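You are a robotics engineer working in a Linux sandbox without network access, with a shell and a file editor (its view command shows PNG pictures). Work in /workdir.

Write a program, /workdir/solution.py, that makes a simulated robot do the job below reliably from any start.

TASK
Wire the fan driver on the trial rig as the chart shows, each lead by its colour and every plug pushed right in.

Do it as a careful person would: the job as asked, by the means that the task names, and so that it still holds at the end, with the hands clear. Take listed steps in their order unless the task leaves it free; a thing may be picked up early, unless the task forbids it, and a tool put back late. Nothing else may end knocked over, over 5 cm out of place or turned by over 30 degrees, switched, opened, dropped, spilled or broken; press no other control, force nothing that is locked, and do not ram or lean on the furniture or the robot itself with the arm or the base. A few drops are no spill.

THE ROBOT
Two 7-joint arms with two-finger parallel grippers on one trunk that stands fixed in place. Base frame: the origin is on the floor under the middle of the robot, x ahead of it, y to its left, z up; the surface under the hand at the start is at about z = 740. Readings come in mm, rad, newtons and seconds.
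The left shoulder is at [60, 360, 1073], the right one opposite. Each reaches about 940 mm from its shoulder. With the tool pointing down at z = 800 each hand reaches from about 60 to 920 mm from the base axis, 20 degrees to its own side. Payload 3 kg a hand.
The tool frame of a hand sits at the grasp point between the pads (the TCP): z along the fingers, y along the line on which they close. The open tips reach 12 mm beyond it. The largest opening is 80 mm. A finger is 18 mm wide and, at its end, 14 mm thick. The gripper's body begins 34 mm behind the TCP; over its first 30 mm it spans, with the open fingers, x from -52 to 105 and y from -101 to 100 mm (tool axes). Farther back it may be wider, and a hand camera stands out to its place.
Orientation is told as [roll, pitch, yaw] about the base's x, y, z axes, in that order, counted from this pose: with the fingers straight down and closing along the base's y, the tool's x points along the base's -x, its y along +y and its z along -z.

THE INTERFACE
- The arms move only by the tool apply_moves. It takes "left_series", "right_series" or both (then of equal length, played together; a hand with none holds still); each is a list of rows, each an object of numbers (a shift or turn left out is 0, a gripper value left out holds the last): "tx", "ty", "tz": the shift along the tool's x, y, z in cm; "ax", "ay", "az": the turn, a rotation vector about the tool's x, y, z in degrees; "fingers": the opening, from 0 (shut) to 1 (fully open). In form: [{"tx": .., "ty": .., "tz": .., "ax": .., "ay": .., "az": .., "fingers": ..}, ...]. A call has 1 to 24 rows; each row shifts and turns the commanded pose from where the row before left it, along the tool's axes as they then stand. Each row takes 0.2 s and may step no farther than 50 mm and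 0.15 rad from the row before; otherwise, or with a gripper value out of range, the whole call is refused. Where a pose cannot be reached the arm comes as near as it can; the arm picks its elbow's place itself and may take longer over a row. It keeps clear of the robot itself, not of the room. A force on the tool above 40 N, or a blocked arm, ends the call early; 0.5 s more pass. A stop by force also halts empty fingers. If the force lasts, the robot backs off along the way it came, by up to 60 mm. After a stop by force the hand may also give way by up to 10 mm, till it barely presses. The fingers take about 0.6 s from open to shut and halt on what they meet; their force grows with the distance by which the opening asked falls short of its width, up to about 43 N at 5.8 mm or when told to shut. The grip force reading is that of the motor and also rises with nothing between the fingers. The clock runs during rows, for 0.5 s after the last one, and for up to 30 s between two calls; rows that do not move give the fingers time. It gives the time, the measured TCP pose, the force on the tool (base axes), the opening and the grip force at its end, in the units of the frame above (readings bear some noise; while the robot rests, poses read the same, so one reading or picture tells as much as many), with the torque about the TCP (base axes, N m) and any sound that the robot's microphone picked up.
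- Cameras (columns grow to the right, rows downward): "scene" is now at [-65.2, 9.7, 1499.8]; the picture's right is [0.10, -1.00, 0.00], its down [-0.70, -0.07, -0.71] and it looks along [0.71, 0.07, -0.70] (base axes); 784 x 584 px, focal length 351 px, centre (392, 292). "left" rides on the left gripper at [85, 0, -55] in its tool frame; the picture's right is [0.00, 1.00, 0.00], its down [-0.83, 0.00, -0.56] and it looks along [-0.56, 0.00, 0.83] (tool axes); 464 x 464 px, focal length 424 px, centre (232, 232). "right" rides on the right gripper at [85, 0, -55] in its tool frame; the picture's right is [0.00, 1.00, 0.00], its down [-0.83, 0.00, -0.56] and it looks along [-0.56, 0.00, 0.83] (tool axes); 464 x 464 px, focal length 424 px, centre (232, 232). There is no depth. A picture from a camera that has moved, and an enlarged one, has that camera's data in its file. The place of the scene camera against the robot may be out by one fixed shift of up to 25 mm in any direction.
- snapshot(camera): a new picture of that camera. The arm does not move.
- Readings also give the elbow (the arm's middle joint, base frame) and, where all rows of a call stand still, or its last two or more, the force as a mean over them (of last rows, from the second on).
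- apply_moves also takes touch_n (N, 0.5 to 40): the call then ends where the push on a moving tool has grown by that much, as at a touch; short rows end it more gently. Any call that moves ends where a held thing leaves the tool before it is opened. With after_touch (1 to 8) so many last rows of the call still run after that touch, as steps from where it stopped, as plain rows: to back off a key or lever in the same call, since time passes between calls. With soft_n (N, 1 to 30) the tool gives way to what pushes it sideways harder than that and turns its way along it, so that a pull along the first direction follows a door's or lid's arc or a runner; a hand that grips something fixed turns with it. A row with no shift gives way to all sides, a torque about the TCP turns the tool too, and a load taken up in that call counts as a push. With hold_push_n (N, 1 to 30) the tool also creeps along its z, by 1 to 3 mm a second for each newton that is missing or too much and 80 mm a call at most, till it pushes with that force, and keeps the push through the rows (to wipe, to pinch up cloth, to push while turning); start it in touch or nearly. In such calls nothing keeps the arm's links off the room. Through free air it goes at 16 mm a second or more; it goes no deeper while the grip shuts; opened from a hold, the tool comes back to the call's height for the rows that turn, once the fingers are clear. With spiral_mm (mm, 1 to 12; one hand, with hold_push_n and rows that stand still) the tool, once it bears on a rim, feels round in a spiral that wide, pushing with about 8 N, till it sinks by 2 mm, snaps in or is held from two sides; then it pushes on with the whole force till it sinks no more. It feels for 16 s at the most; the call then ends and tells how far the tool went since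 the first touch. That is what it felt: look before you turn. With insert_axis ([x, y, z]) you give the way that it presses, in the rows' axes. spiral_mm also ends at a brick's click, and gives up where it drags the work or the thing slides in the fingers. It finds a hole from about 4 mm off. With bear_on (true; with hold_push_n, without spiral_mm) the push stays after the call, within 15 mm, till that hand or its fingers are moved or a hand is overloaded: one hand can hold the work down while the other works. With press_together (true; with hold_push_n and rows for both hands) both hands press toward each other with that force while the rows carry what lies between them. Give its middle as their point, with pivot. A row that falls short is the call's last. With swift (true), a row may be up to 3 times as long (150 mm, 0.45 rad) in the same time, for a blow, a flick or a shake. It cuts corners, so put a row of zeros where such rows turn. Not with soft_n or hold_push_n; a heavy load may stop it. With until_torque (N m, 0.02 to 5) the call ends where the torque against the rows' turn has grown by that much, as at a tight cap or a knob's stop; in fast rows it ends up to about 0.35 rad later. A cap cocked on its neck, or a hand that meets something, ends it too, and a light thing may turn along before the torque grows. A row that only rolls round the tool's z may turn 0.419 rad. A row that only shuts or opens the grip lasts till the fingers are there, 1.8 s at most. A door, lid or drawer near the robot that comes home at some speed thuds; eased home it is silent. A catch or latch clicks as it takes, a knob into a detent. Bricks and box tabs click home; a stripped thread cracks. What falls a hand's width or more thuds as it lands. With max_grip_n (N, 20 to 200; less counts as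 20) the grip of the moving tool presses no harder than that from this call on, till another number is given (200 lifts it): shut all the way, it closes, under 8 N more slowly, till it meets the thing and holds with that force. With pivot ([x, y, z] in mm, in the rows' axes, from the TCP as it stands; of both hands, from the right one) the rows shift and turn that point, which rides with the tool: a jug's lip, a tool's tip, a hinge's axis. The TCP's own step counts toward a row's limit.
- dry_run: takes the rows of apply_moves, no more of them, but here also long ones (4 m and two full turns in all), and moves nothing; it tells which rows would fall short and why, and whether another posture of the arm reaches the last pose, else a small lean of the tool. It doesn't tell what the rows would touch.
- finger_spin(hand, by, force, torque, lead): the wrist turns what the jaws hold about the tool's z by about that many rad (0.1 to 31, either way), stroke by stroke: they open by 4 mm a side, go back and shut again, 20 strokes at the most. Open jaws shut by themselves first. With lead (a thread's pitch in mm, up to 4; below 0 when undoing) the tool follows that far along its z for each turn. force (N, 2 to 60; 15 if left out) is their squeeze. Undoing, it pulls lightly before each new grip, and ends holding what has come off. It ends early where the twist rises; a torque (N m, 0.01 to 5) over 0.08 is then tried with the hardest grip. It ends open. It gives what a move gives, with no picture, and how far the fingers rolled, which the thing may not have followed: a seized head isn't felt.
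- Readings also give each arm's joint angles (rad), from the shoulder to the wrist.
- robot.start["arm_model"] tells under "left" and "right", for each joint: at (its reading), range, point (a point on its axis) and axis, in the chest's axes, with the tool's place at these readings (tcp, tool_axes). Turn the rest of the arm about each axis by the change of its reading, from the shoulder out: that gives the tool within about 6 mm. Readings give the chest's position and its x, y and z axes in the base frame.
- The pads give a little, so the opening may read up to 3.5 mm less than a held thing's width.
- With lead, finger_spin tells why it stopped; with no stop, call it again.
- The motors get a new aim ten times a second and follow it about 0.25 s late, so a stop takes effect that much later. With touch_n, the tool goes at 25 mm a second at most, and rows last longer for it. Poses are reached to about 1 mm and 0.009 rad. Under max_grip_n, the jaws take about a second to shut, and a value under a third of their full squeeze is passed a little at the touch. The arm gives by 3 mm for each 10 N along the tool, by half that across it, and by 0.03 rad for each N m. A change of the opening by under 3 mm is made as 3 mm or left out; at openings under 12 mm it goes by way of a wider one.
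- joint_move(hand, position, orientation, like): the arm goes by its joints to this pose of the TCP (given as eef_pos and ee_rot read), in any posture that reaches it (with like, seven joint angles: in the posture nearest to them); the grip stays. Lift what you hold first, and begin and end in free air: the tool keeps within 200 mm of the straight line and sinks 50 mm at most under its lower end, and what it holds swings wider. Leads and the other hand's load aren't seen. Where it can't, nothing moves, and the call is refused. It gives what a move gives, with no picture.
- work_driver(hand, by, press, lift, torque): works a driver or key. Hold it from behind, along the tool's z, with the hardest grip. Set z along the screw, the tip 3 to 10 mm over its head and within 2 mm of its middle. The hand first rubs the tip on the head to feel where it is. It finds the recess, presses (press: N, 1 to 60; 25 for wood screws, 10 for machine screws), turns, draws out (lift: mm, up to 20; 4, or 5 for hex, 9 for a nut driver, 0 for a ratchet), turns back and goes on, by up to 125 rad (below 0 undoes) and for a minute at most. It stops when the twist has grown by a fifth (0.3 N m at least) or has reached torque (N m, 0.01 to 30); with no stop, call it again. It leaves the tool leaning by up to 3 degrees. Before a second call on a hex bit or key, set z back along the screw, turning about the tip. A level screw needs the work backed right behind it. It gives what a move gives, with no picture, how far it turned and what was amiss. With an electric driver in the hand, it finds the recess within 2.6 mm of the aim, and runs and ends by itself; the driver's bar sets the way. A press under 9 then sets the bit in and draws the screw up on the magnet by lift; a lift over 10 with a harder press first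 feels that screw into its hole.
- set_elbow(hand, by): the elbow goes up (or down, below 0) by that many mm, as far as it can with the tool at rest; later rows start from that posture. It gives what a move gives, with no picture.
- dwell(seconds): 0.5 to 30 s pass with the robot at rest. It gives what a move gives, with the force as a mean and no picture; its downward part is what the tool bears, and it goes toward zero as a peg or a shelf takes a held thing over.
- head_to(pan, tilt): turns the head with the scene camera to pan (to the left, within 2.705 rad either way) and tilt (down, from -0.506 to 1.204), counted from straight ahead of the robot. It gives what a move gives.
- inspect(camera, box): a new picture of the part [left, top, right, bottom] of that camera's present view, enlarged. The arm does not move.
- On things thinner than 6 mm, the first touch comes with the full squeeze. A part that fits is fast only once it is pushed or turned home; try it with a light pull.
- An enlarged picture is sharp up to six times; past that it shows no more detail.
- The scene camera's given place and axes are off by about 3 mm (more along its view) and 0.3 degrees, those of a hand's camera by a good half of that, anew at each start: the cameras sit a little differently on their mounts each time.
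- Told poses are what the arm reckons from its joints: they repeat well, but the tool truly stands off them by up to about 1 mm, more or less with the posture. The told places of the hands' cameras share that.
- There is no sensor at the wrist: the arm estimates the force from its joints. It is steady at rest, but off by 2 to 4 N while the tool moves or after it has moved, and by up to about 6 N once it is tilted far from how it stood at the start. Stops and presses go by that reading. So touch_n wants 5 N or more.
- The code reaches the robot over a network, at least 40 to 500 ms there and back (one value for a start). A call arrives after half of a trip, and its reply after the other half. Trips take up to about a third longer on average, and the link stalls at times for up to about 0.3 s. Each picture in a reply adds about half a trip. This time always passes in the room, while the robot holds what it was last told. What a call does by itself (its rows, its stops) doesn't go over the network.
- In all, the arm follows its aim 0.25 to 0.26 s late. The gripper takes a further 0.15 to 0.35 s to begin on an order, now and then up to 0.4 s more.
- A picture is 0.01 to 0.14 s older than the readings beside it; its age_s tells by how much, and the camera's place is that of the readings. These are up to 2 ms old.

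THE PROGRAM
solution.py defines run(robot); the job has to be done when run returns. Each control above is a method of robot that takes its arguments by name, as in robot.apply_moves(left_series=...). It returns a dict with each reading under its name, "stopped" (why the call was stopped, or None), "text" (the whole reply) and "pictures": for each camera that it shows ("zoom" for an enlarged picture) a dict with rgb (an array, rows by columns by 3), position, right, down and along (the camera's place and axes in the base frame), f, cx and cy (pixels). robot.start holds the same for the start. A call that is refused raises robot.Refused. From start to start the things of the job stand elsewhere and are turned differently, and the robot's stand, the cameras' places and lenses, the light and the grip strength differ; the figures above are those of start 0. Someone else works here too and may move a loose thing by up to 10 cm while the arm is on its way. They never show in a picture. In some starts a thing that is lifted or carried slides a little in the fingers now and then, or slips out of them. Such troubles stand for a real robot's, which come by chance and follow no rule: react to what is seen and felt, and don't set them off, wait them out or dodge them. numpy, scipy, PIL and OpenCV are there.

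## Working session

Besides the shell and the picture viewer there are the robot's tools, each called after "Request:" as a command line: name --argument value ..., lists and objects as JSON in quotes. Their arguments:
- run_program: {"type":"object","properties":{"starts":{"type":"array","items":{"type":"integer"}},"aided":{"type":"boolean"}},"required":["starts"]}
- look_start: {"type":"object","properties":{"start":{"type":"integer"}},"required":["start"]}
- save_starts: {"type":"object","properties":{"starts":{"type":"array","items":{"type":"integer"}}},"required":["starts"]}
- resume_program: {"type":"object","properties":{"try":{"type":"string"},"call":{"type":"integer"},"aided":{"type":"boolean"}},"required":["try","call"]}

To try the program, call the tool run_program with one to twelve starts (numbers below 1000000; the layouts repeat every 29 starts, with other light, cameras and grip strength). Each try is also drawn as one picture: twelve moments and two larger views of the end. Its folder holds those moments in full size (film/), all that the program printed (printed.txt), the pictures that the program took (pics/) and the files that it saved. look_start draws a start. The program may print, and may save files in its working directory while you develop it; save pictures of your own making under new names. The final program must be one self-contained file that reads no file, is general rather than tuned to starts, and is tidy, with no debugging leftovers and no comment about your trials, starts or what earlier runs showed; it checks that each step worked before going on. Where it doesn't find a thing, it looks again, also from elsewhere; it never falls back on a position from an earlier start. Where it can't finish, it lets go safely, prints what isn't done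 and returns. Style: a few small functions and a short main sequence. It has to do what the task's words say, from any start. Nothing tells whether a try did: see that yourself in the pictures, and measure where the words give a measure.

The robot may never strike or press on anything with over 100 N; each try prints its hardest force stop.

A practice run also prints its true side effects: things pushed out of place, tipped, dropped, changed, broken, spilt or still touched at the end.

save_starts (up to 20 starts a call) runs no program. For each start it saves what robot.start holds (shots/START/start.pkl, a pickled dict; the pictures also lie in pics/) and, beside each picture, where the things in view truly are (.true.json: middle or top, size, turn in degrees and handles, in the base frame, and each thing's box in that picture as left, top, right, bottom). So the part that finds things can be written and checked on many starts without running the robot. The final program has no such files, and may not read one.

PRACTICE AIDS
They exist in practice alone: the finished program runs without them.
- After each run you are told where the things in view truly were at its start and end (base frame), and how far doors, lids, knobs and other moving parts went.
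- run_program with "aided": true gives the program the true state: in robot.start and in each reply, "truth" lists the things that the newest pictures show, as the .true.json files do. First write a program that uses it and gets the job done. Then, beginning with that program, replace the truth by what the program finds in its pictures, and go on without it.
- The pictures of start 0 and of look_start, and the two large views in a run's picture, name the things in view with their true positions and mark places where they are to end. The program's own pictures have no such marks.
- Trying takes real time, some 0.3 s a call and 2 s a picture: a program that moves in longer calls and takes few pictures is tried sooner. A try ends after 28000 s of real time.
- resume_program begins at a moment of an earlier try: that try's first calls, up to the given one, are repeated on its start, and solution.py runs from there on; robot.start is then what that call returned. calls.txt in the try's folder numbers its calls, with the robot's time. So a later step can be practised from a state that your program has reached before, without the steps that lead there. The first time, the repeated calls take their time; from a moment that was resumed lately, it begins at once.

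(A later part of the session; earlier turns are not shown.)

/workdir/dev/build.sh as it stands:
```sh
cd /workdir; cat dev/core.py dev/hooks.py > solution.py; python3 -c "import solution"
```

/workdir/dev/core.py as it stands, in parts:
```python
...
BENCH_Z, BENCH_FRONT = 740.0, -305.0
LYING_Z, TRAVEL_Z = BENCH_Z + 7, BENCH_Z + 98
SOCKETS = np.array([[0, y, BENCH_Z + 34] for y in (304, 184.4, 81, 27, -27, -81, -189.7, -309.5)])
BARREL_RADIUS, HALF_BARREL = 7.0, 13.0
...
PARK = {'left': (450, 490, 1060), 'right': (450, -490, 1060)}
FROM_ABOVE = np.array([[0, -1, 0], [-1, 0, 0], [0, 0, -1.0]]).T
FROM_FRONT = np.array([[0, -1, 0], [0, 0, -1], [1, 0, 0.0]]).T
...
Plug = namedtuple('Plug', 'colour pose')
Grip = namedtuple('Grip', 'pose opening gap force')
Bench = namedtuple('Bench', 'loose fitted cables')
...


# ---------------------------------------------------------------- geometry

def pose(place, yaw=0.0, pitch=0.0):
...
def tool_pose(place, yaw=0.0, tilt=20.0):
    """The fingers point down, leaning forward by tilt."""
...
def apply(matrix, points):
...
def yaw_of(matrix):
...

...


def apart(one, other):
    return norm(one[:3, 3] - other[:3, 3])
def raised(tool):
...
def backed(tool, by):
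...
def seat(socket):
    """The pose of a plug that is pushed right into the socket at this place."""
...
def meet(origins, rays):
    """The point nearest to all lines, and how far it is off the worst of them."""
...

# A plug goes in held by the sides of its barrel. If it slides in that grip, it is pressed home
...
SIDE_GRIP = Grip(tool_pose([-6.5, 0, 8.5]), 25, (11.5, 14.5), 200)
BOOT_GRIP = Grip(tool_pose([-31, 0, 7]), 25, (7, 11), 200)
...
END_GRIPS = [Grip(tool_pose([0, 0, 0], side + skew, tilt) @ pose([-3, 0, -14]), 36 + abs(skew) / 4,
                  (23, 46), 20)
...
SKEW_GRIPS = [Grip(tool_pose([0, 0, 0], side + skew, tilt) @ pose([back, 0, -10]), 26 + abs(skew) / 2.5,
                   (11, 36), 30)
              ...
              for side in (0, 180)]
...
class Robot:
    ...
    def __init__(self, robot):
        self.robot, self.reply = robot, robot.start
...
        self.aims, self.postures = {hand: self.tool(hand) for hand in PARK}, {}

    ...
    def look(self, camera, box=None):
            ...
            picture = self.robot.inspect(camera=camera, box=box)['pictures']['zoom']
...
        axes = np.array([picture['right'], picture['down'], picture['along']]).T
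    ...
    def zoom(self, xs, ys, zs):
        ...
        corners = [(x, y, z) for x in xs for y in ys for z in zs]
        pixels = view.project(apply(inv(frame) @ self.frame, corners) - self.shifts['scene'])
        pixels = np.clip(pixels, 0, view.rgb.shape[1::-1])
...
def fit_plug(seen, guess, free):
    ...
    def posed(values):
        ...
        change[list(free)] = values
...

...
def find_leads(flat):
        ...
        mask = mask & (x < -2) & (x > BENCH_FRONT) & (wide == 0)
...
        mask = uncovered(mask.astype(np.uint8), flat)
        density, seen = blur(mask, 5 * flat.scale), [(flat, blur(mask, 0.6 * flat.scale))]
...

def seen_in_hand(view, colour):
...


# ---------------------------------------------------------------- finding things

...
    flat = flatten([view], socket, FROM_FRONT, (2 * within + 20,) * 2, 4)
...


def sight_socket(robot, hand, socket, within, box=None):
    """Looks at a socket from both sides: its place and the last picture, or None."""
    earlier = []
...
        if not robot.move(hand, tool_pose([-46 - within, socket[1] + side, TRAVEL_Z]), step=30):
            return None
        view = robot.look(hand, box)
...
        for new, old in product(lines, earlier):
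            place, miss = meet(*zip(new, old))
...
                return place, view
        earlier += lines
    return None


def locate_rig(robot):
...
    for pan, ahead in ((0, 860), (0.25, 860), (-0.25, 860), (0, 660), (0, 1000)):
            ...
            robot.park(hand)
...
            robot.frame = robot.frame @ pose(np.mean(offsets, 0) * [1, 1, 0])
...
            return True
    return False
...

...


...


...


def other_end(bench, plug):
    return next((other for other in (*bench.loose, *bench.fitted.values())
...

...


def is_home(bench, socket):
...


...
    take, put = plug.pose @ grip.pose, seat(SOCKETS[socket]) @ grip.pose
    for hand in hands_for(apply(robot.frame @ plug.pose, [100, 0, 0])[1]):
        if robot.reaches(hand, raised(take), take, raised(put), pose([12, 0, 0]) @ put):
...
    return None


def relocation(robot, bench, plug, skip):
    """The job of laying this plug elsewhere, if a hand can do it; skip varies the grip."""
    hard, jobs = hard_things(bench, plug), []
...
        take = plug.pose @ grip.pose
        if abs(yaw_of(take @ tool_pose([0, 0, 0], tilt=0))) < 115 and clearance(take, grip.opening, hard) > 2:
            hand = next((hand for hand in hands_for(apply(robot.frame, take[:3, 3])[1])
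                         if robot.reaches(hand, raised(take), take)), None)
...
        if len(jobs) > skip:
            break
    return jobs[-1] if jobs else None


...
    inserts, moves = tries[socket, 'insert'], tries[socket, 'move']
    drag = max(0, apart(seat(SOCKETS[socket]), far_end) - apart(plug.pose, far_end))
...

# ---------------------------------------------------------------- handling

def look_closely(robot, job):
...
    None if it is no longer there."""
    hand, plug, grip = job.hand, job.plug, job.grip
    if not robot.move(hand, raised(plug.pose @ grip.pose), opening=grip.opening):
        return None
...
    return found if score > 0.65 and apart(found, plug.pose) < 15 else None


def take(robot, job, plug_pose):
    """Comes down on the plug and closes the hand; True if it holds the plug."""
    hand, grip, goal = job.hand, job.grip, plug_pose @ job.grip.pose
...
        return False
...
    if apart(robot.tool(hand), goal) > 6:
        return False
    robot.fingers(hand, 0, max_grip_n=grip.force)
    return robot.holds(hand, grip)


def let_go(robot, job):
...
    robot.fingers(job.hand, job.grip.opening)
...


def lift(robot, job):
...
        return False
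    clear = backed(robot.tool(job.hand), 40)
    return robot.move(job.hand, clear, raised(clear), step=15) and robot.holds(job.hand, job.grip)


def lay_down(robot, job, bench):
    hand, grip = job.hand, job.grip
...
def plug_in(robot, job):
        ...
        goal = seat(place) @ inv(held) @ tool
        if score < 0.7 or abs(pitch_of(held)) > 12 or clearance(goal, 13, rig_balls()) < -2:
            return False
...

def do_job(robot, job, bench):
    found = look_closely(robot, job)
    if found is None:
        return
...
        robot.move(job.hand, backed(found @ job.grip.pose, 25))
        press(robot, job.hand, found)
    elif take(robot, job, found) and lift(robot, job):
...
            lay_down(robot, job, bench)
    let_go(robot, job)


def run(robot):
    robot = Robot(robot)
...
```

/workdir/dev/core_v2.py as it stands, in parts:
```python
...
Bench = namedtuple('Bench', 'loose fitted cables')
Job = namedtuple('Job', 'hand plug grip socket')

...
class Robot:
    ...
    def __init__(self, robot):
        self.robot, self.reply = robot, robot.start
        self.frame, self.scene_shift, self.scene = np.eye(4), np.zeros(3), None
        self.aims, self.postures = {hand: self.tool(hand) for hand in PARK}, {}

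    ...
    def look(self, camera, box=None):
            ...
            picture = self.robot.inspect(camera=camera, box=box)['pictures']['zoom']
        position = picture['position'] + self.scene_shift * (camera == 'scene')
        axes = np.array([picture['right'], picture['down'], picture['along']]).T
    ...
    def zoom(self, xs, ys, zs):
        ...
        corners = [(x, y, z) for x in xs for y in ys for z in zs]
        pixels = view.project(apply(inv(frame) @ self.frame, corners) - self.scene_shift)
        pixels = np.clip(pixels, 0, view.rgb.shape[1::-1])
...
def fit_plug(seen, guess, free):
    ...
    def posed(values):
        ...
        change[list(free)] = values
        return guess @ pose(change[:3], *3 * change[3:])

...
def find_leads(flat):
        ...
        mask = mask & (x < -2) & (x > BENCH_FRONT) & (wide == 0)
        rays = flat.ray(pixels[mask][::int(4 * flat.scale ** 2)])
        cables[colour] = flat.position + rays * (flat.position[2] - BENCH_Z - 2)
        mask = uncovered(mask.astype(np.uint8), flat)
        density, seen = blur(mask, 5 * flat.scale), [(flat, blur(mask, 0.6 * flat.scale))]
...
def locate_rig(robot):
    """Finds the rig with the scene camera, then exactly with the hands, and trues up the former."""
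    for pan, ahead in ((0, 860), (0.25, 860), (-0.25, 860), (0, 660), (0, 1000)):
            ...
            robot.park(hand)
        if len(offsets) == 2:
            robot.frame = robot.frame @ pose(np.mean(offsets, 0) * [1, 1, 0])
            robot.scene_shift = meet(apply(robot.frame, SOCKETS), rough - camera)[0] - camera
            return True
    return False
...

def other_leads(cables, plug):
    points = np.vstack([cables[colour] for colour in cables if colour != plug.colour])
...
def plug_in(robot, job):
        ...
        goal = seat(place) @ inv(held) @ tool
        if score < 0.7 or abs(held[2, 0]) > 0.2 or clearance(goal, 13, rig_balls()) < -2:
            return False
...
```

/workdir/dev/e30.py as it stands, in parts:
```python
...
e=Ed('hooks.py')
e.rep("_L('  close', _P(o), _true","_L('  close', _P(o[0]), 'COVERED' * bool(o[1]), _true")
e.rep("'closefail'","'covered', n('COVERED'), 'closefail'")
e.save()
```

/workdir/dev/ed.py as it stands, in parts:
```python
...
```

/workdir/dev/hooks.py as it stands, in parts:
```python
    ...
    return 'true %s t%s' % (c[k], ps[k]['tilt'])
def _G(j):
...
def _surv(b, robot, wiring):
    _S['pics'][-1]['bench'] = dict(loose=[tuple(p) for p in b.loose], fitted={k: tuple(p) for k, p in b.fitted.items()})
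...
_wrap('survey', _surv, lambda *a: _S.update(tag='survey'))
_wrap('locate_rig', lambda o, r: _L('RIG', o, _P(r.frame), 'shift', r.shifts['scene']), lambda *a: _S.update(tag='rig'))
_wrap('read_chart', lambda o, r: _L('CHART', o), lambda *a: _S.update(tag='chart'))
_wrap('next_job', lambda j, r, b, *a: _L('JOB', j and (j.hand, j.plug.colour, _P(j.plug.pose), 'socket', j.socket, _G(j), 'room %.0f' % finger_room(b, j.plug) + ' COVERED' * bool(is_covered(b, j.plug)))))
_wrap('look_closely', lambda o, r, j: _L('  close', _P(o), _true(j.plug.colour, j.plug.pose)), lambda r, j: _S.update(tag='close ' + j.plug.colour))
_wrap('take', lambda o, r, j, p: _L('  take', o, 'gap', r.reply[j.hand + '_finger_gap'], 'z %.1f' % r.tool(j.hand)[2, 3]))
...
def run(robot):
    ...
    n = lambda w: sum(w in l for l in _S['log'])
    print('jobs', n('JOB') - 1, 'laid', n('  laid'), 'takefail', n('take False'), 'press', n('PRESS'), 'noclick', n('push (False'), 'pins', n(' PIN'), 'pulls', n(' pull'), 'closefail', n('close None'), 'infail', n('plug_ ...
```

```bash
cd /workdir/dev; cp core.py core_v2.py; cat > e31.py <<'E'
from ed import Ed
e=Ed('core.py')
e.rep("Job = namedtuple('Job', 'hand plug grip socket')","Job = namedtuple('Job', 'kind hand plug grip socket')")
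e.rep('''def apart(one''','''def pitch_of(matrix):
    return -np.degrees(np.arcsin(matrix[2, 0]))


def apart(one''')
e.between("# A plug goes in held","SIDE_GRIP =",'''# A plug goes in held by the sides of its barrel. If it slides in that grip, it is pressed home
# with a finger on each side of its boot. Where the side grip has no room, the plug is first laid
# down somewhere better. For that it is taken from straight above, clear of leads on the bench; by
# its pin, if a lead lies over it; or, close to the rig, by the two ends of its barrel or askew.
''')
e.rep('''END_GRIPS = [''','''TOP_GRIPS = [Grip(tool_pose([0, 0, 9.5], side, 0), 22, (11.5, 15), 30) for side in (0, 180)]
PIN_GRIPS = [Grip(tool_pose([24, 0, 9], side, 0), 16, (0.8, 15), 30) for side in (0, 180)]
END_GRIPS = [''')
# camera shifts
e.rep("self.frame, self.scene_shift, self.scene = np.eye(4), np.zeros(3), None\n",
      "self.frame, self.scene = np.eye(4), None\n        self.shifts = {camera: np.zeros(3) for camera in ('scene', *PARK)}\n")
e.rep("position = picture['position'] + self.scene_shift * (camera == 'scene')","position = picture['position'] + self.shifts[camera]")
e.rep("corners) - self.scene_shift)","corners) - self.shifts['scene'])")
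# fit in the rig's axes
e.rep("return guess @ pose(change[:3], *3 * change[3:])","return pose(guess[:3, 3] + change[:3], *([yaw_of(guess), pitch_of(guess)] + 3 * change[3:]))")
e.rep('''        rays = flat.ray(pixels[mask][::int(4 * flat.scale ** 2)])
        cables[colour] = flat.position + rays * (flat.position[2] - BENCH_Z - 2)
''','''        cables[colour] = flat.point(pixels[mask][::3])
''')
e.between("def seen_in_hand","# ------",'''def seen_in_hand(view, colour):
    """The view with its map of that colour, closed over the dark reflections on a barrel."""
    strength = colour_maps(view.rgb)[colour]
    closed = cv2.morphologyEx(strength, cv2.MORPH_CLOSE, np.ones((55, 1)))
    return view, blur(np.where(blur(view.rgb.min(2), 1.5) < 110, closed, strength), 2.5)


''')
e.between("def sight_socket","def locate_rig",'''def lines_to_holes(view, socket, within):
    """Lines of sight to the two clearest holes near a socket that no lead hides in part."""
    flat = flatten([view], socket, FROM_FRONT, (2 * within + 20,) * 2, 4)
    leads = blur(sum(colour_masks(flat.rgb).values()), 0.7 * flat.scale)
    ring = 5 * np.array([(0, np.cos(a), np.sin(a)) for a in np.arange(12) * np.pi / 6])
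    return [(view.position, hole - view.position) for hole in find_holes(flat, 0.25)[:2]
            if sample(leads, flat.project(hole + ring)).max() < 0.5]


def sight_socket(robot, hand, socket, within, box=None):
    """Looks at a socket from both sides: its place and the last picture, or None."""
    earlier = []
    for count, side in enumerate((28, -28, 44, -44, 14, -14)):
        if not robot.move(hand, tool_pose([-46 - within, socket[1] + side, TRAVEL_Z]), step=30):
            return None
        view = robot.look(hand, box)
        lines = lines_to_holes(view, socket, within)
        for new, old in product(lines, earlier):
            place, miss = meet(*zip(new, old))
            if (miss < 0.7 and norm(new[0] - old[0]) > 25 and norm(place - socket) < within
                    and abs(place[2] - socket[2]) < within / 10 + count):
                return place, view
        earlier += lines
    return None


''')
e.rep('''"""Finds the rig with the scene camera, then exactly with the hands, and trues up the former."""''',
      '''"""Finds the rig with the scene camera, then exactly with the hands, and trues up the cameras."""''')
e.rep('''        if len(offsets) == 2:
            robot.frame = robot.frame @ pose(np.mean(offsets, 0) * [1, 1, 0])
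            robot.scene_shift = meet(apply(robot.frame, SOCKETS), rough - camera)[0] - camera
''','''        if len(offsets) == 2 and norm((offsets[0] - offsets[1])[:2]) < 16:
            robot.frame = robot.frame @ pose(np.mean(offsets, 0) * [1, 1, 0])
            robot.shifts = {hand: offset * [0, 0, -1] for hand, offset in zip(PARK, offsets)}
            robot.shifts['scene'] = meet(apply(robot.frame, SOCKETS), rough - camera)[0] - camera
''')
e.between("def other_leads","def other_end",'''def lead_gap(bench, plug, back, front, side):
    """How far other leads keep from a rectangle on the bench, given in the plug's axes."""
    points = np.vstack([points for colour, points in bench.cables.items() if colour != plug.colour])
    x, y, _ = apply(inv(plug.pose), points).T
    return np.max([back - x, x - front, abs(y) - side], axis=0).min(initial=99)


def finger_room(bench, plug):
    return lead_gap(bench, plug, -16, 0, 24)


def is_covered(bench, plug):
    return lead_gap(bench, plug, -24, 10, 2.5) < 0


''')
e.between("def is_home","# ---------------------------------------------------------------- handling",'''def shortfall(plug):
    """How far a plug in its socket stands out from being home."""
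    return -HALF_BARREL - plug.pose[0, 3]


def is_home(bench, socket):
    return socket in bench.fitted and shortfall(bench.fitted[socket]) < 1.7


def insertion(robot, kind, plug, socket):
    """The job of getting this plug home in the socket, if a hand can do it."""
    grip = BOOT_GRIP if kind == 'press' else SIDE_GRIP
    take, put = plug.pose @ grip.pose, seat(SOCKETS[socket]) @ grip.pose
    for hand in hands_for(apply(robot.frame @ plug.pose, [100, 0, 0])[1]):
        if robot.reaches(hand, raised(take), take, raised(put), pose([12, 0, 0]) @ put):
            return Job(kind, hand, plug, grip, socket)
    return None


def relocation(robot, bench, plug, skip):
    """The job of laying this plug elsewhere, if a hand can do it; skip varies the grip."""
    hard, jobs = hard_things(bench, plug), []
    for grip in (PIN_GRIPS if is_covered(bench, plug) else TOP_GRIPS) + END_GRIPS + SKEW_GRIPS:
        take = plug.pose @ grip.pose
        if abs(yaw_of(take @ tool_pose([0, 0, 0], tilt=0))) < 115 and clearance(take, grip.opening, hard) > 2:
            hand = next((hand for hand in hands_for(apply(robot.frame, take[:3, 3])[1])
                         if robot.reaches(hand, raised(take), take)), None)
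            jobs += [Job('move', hand, plug, grip, None)] if hand else []
        if len(jobs) > skip:
            break
    return jobs[-1] if jobs else None


def choices_for(bench, plug, socket, tries):
    """What can be done with a loose plug, as pairs of cost and kind. Plugs too near the rig are
    moved first; inner ones go in before outer ones, and no lead is to come down on a plug."""
    take, far_end = plug.pose @ SIDE_GRIP.pose, other_end(bench, plug).pose
    inserts, moves = tries[socket, 'insert'], tries[socket, 'move']
    drag = max(0, apart(seat(SOCKETS[socket]), far_end) - apart(plug.pose, far_end))
    cost = abs(plug.pose[1, 3]) + drag + 600 * is_covered(bench, plug)
    if clearance(take, SIDE_GRIP.opening, rig_balls()) < 4:
        return [(cost + 400 * moves - 800, 'move')]
    if clearance(take, SIDE_GRIP.opening, hard_things(bench, plug)) < 2:
        return [(cost + 400 * moves + 200, 'move')]
    buried = sum(abs(other.pose[1, 3] - SOCKETS[socket, 1]) < 75 and other.pose[0, 3] > -250
                 for other in bench.loose if other.colour != plug.colour)
    tangled = finger_room(bench, plug) < 1 or is_covered(bench, plug)
    return [(cost + 300 * inserts + 400 * min(buried, 1) + 1100 * tangled, 'insert'),
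            (cost + 400 * moves - 200 * inserts + (200 if tangled else 800), 'move')]


def next_job(robot, bench, wiring, tries):
    """The cheapest job that a hand can do. A plug that is in, but not home, is pressed again, and if
    that does not help, pulled and put in anew."""
    choices = []
    for socket, plug in bench.fitted.items():
        if not is_home(bench, socket) and tries[socket, 'press'] < 3:
            jammed = shortfall(plug) > 2.5 and tries[socket, 'press'] > tries[socket, 'pull']
            choices.append((-9000, 'pull' if jammed else 'press', plug, socket))
    for plug in bench.loose:
        socket = socket_for(bench, plug, wiring)
        choices += [(cost, kind, plug, socket) for cost, kind in choices_for(bench, plug, socket, tries)]
    for _, kind, plug, socket in sorted(choices, key=lambda choice: choice[0]):
        job = (relocation(robot, bench, plug, tries[socket, kind] % 4) if kind == 'move'
               else insertion(robot, kind, plug, socket))
        if job:
            tries[socket, kind] += 1
            return job
    return None


def free_spots(bench, plug):
    """Places to lay the plug down where it can be taken by its sides, the best first."""
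    far_end, hard, spots = other_end(bench, plug).pose, hard_things(bench, plug), []
    span = apart(plug.pose, far_end)
    for x in np.arange(-125, BENCH_FRONT + 45, -12):
        for y in plug.pose[1, 3] + np.arange(-180, 181, 15):
            spot = pose([x, y, LYING_Z], 85 if y > far_end[1, 3] else -85)
            tail = apply(spot, [(-length, 0, 0) for length in range(40, 141, 20)])
            room = min(finger_room(bench, Plug(plug.colour, spot)) - 4,
                       norm(hard[:, None, :3] - tail, axis=2).min() - 20,
                       clearance(spot @ SIDE_GRIP.pose, SIDE_GRIP.opening, hard) - 5, 12)
            stretch = apart(spot, far_end) - span
            cost = 0.6 * apart(spot, plug.pose) + 4 * max(stretch + 10, 0) + 0.3 * abs(stretch) - 10 * room
            spots.append((cost + 300 * (abs(y) > 520), spot))
    return [spot for _, spot in sorted(spots, key=lambda spot: spot[0])]


''')
e.between("def look_closely","def lay_down",'''def look_closely(robot, job):
    """Measures the plug, which its lead may tip onto its pin, from the hand that is to take it;
    None if it is no longer there."""
    hand, plug, grip = job.hand, job.plug, job.grip
    if not robot.move(hand, raised(plug.pose @ grip.pose), opening=grip.opening):
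        return None
    seen = [seen_from_above([robot.look(hand)], plug, 3)]
    fits = [fit_plug(seen, plug.pose @ pose([0, 0, pitch / 5], 0, pitch), (0, 1, 3))
            for pitch in ((0, 8, 16) if job.kind == 'insert' else (0,))]
    found, score = max(fits, key=lambda fit: fit[1] - 0.007 * pitch_of(fit[0]))
    return found if score > 0.65 and apart(found, plug.pose) < 15 else None


def take(robot, job, plug_pose):
    """Comes down on the plug and closes the hand; True if it holds the plug."""
    hand, grip, goal = job.hand, job.grip, plug_pose @ job.grip.pose
    if clearance(goal, grip.opening, rig_balls()) < -3:
        return False
    robot.move(hand, backed(goal, 55))
    robot.move(hand, goal, step=4, touch_n=8)
    if apart(robot.tool(hand), goal) > 6:
        return False
    robot.fingers(hand, 0, max_grip_n=grip.force)
    return robot.holds(hand, grip)


def let_go(robot, job):
    """Opens the hand and draws it far back along the fingers, so that any lead slips off them."""
    robot.fingers(job.hand, job.grip.opening)
    robot.move(job.hand, backed(robot.tool(job.hand), 190), step=25)


def lift(robot, job):
    if job.kind == 'pull' and not robot.nudge(job.hand, [-25, 0, 0], step=2):
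        return False
    clear = backed(robot.tool(job.hand), 40)
    return robot.move(job.hand, clear, raised(clear), step=15) and robot.holds(job.hand, job.grip)


''')
e.rep("abs(held[2, 0]) > 0.2","abs(pitch_of(held)) > 12")
e.between("def do_job","def run(",'''def do_job(robot, job, bench):
    found = look_closely(robot, job)
    if found is None:
        return
    if job.kind == 'press':
        robot.move(job.hand, backed(found @ job.grip.pose, 25))
        press(robot, job.hand, found)
    elif take(robot, job, found) and lift(robot, job):
        if job.kind == 'move' or not plug_in(robot, job):
            lay_down(robot, job, bench)
    let_go(robot, job)


''')
e.save()
e=Ed('hooks.py')
e.rep("_L('  close', _P(o[0]), 'COVERED' * bool(o[1]), _true","_L('  close', _P(o), _true")
e.rep("'covered', n('COVERED'), ","'pins', n(' PIN'), 'pulls', n(' pull'), ")
e.rep("r.scene_shift","r.shifts['scene']")
e.rep("lambda j, r, *a: _L('JOB', j and (j.hand, j.plug.colour, _P(j.plug.pose), 'socket', j.socket, 'grip', _P(j.grip.pose @ tool_pose([0, 0, 0], tilt=0)), 'elbow', j and np.array(r.reply[j.hand + '_elbow'])))",
 "lambda j, r, b, *a: _L('JOB', j and (j.hand, j.plug.colour, _P(j.plug.pose), 'socket', j.socket, _G(j), 'room %.0f' % finger_room(b, j.plug) + ' COVERED' * bool(is_covered(b, j.plug))))")
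e.rep("def _surv(","""def _G(j):
    if j.kind != 'move': return ' ' + j.kind
    for n in ('TOP', 'PIN', 'END', 'SKEW'):
        for k, g in enumerate(globals()[n + '_GRIPS']):
            if g is j.grip: return ' %s%d' % (n, k)
def _surv(""")
e.save()
E
python3 e31.py; sh build.sh; cat > t36.py <<'E'
import sys,re
from ld import *
for p in (-12,-8,-6,-4,0,6,12,16):
    g=seat(SOCKETS[3])@inv(pose([0,0,0],0,p))@SIDE_GRIP.pose
    print(p,round(clearance(g,13,rig_balls()),1),end='; ')
print()
for run in sorted(glob.glob('../runs/01[79]_*')):
    run=os.path.basename(run)
    if run.endswith('21'): continue
    P=load(run); out=[]
    for l in open(f'../runs/{run}/log.txt'):
        m=re.search(r"c(\d+) +JOB \('(\w+)', '(\w+)', '\((\S+) (\S+) (\S+) y(\S+) .*'socket', (\w+)",l)
        if not m or float(m[6])>760: continue
        c=int(m[1]); cs=[k for k,p in P.items() if p['camera']=='scene' and p['tag']=='survey' and k<=c][-3:]
        found,cab=find_leads(flatten([view(P[k]) for k in cs],(-150,0,LYING_Z),FROM_ABOVE,(1260,340),1))
        plug=Plug(m[3],pose([float(m[4]),float(m[5]),float(m[6])],float(m[7]))); b=Bench([],{},cab)
        r=finger_room(b,plug); cov=is_covered(b,plug)
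        if cov or (r<1 and m[8]!='None'): out.append('c%d %s%s room%.0f%s'%(c,m[3][0],m[8][0],r,' COV'*bool(cov)))
    print(run[2:3],run[9:],', '.join(out))
E
python3 t36.py; grep -c COVERED ../runs/019_*/log.txt | grep -v :0; grep COVERED ../runs/019_start20/log.txt | cut -c1-60
```

```text
-12 -6.8; -8 -2.6; -6 -0.6; -4 1.4; 0 5.1; 6 7.6; 12 7.5; 16 7.5; 
7 1 
7 10 c111 b6 room-8 COV
7 11 
7 12 
7 15 
7 6 c340 b6 room-0
9 13 c151 b4 room-1, c342 b6 room0, c378 r3 room-4
9 14 
9 16 c77 g5 room-0, c112 b6 room-8, c303 r0 room0, c338 r3 room-8
9 17 c304 y7 room-8 COV
9 18 
9 19 c228 b6 room-8 COV, c362 bN room-8 COV, c439 b6 room-7, c452 b6 room-7
9 20 c445 gN room-8 COV
9 22 c371 rN room-7 COV, c384 r3 room-8 COV, c662 gN room0 COV, c719 g5 room-3 COV, c786 gN room-7 COV
9 23 
9 24 
9 25 c165 r3 room-8
../runs/019_start17/log.txt:1
../runs/019_start19/log.txt:2
../runs/019_start20/log.txt:1
../runs/019_start22/log.txt:6
 508.2 c448    close (-112.9 325.2 747.0 y78 p-0.0) COVERED 
```

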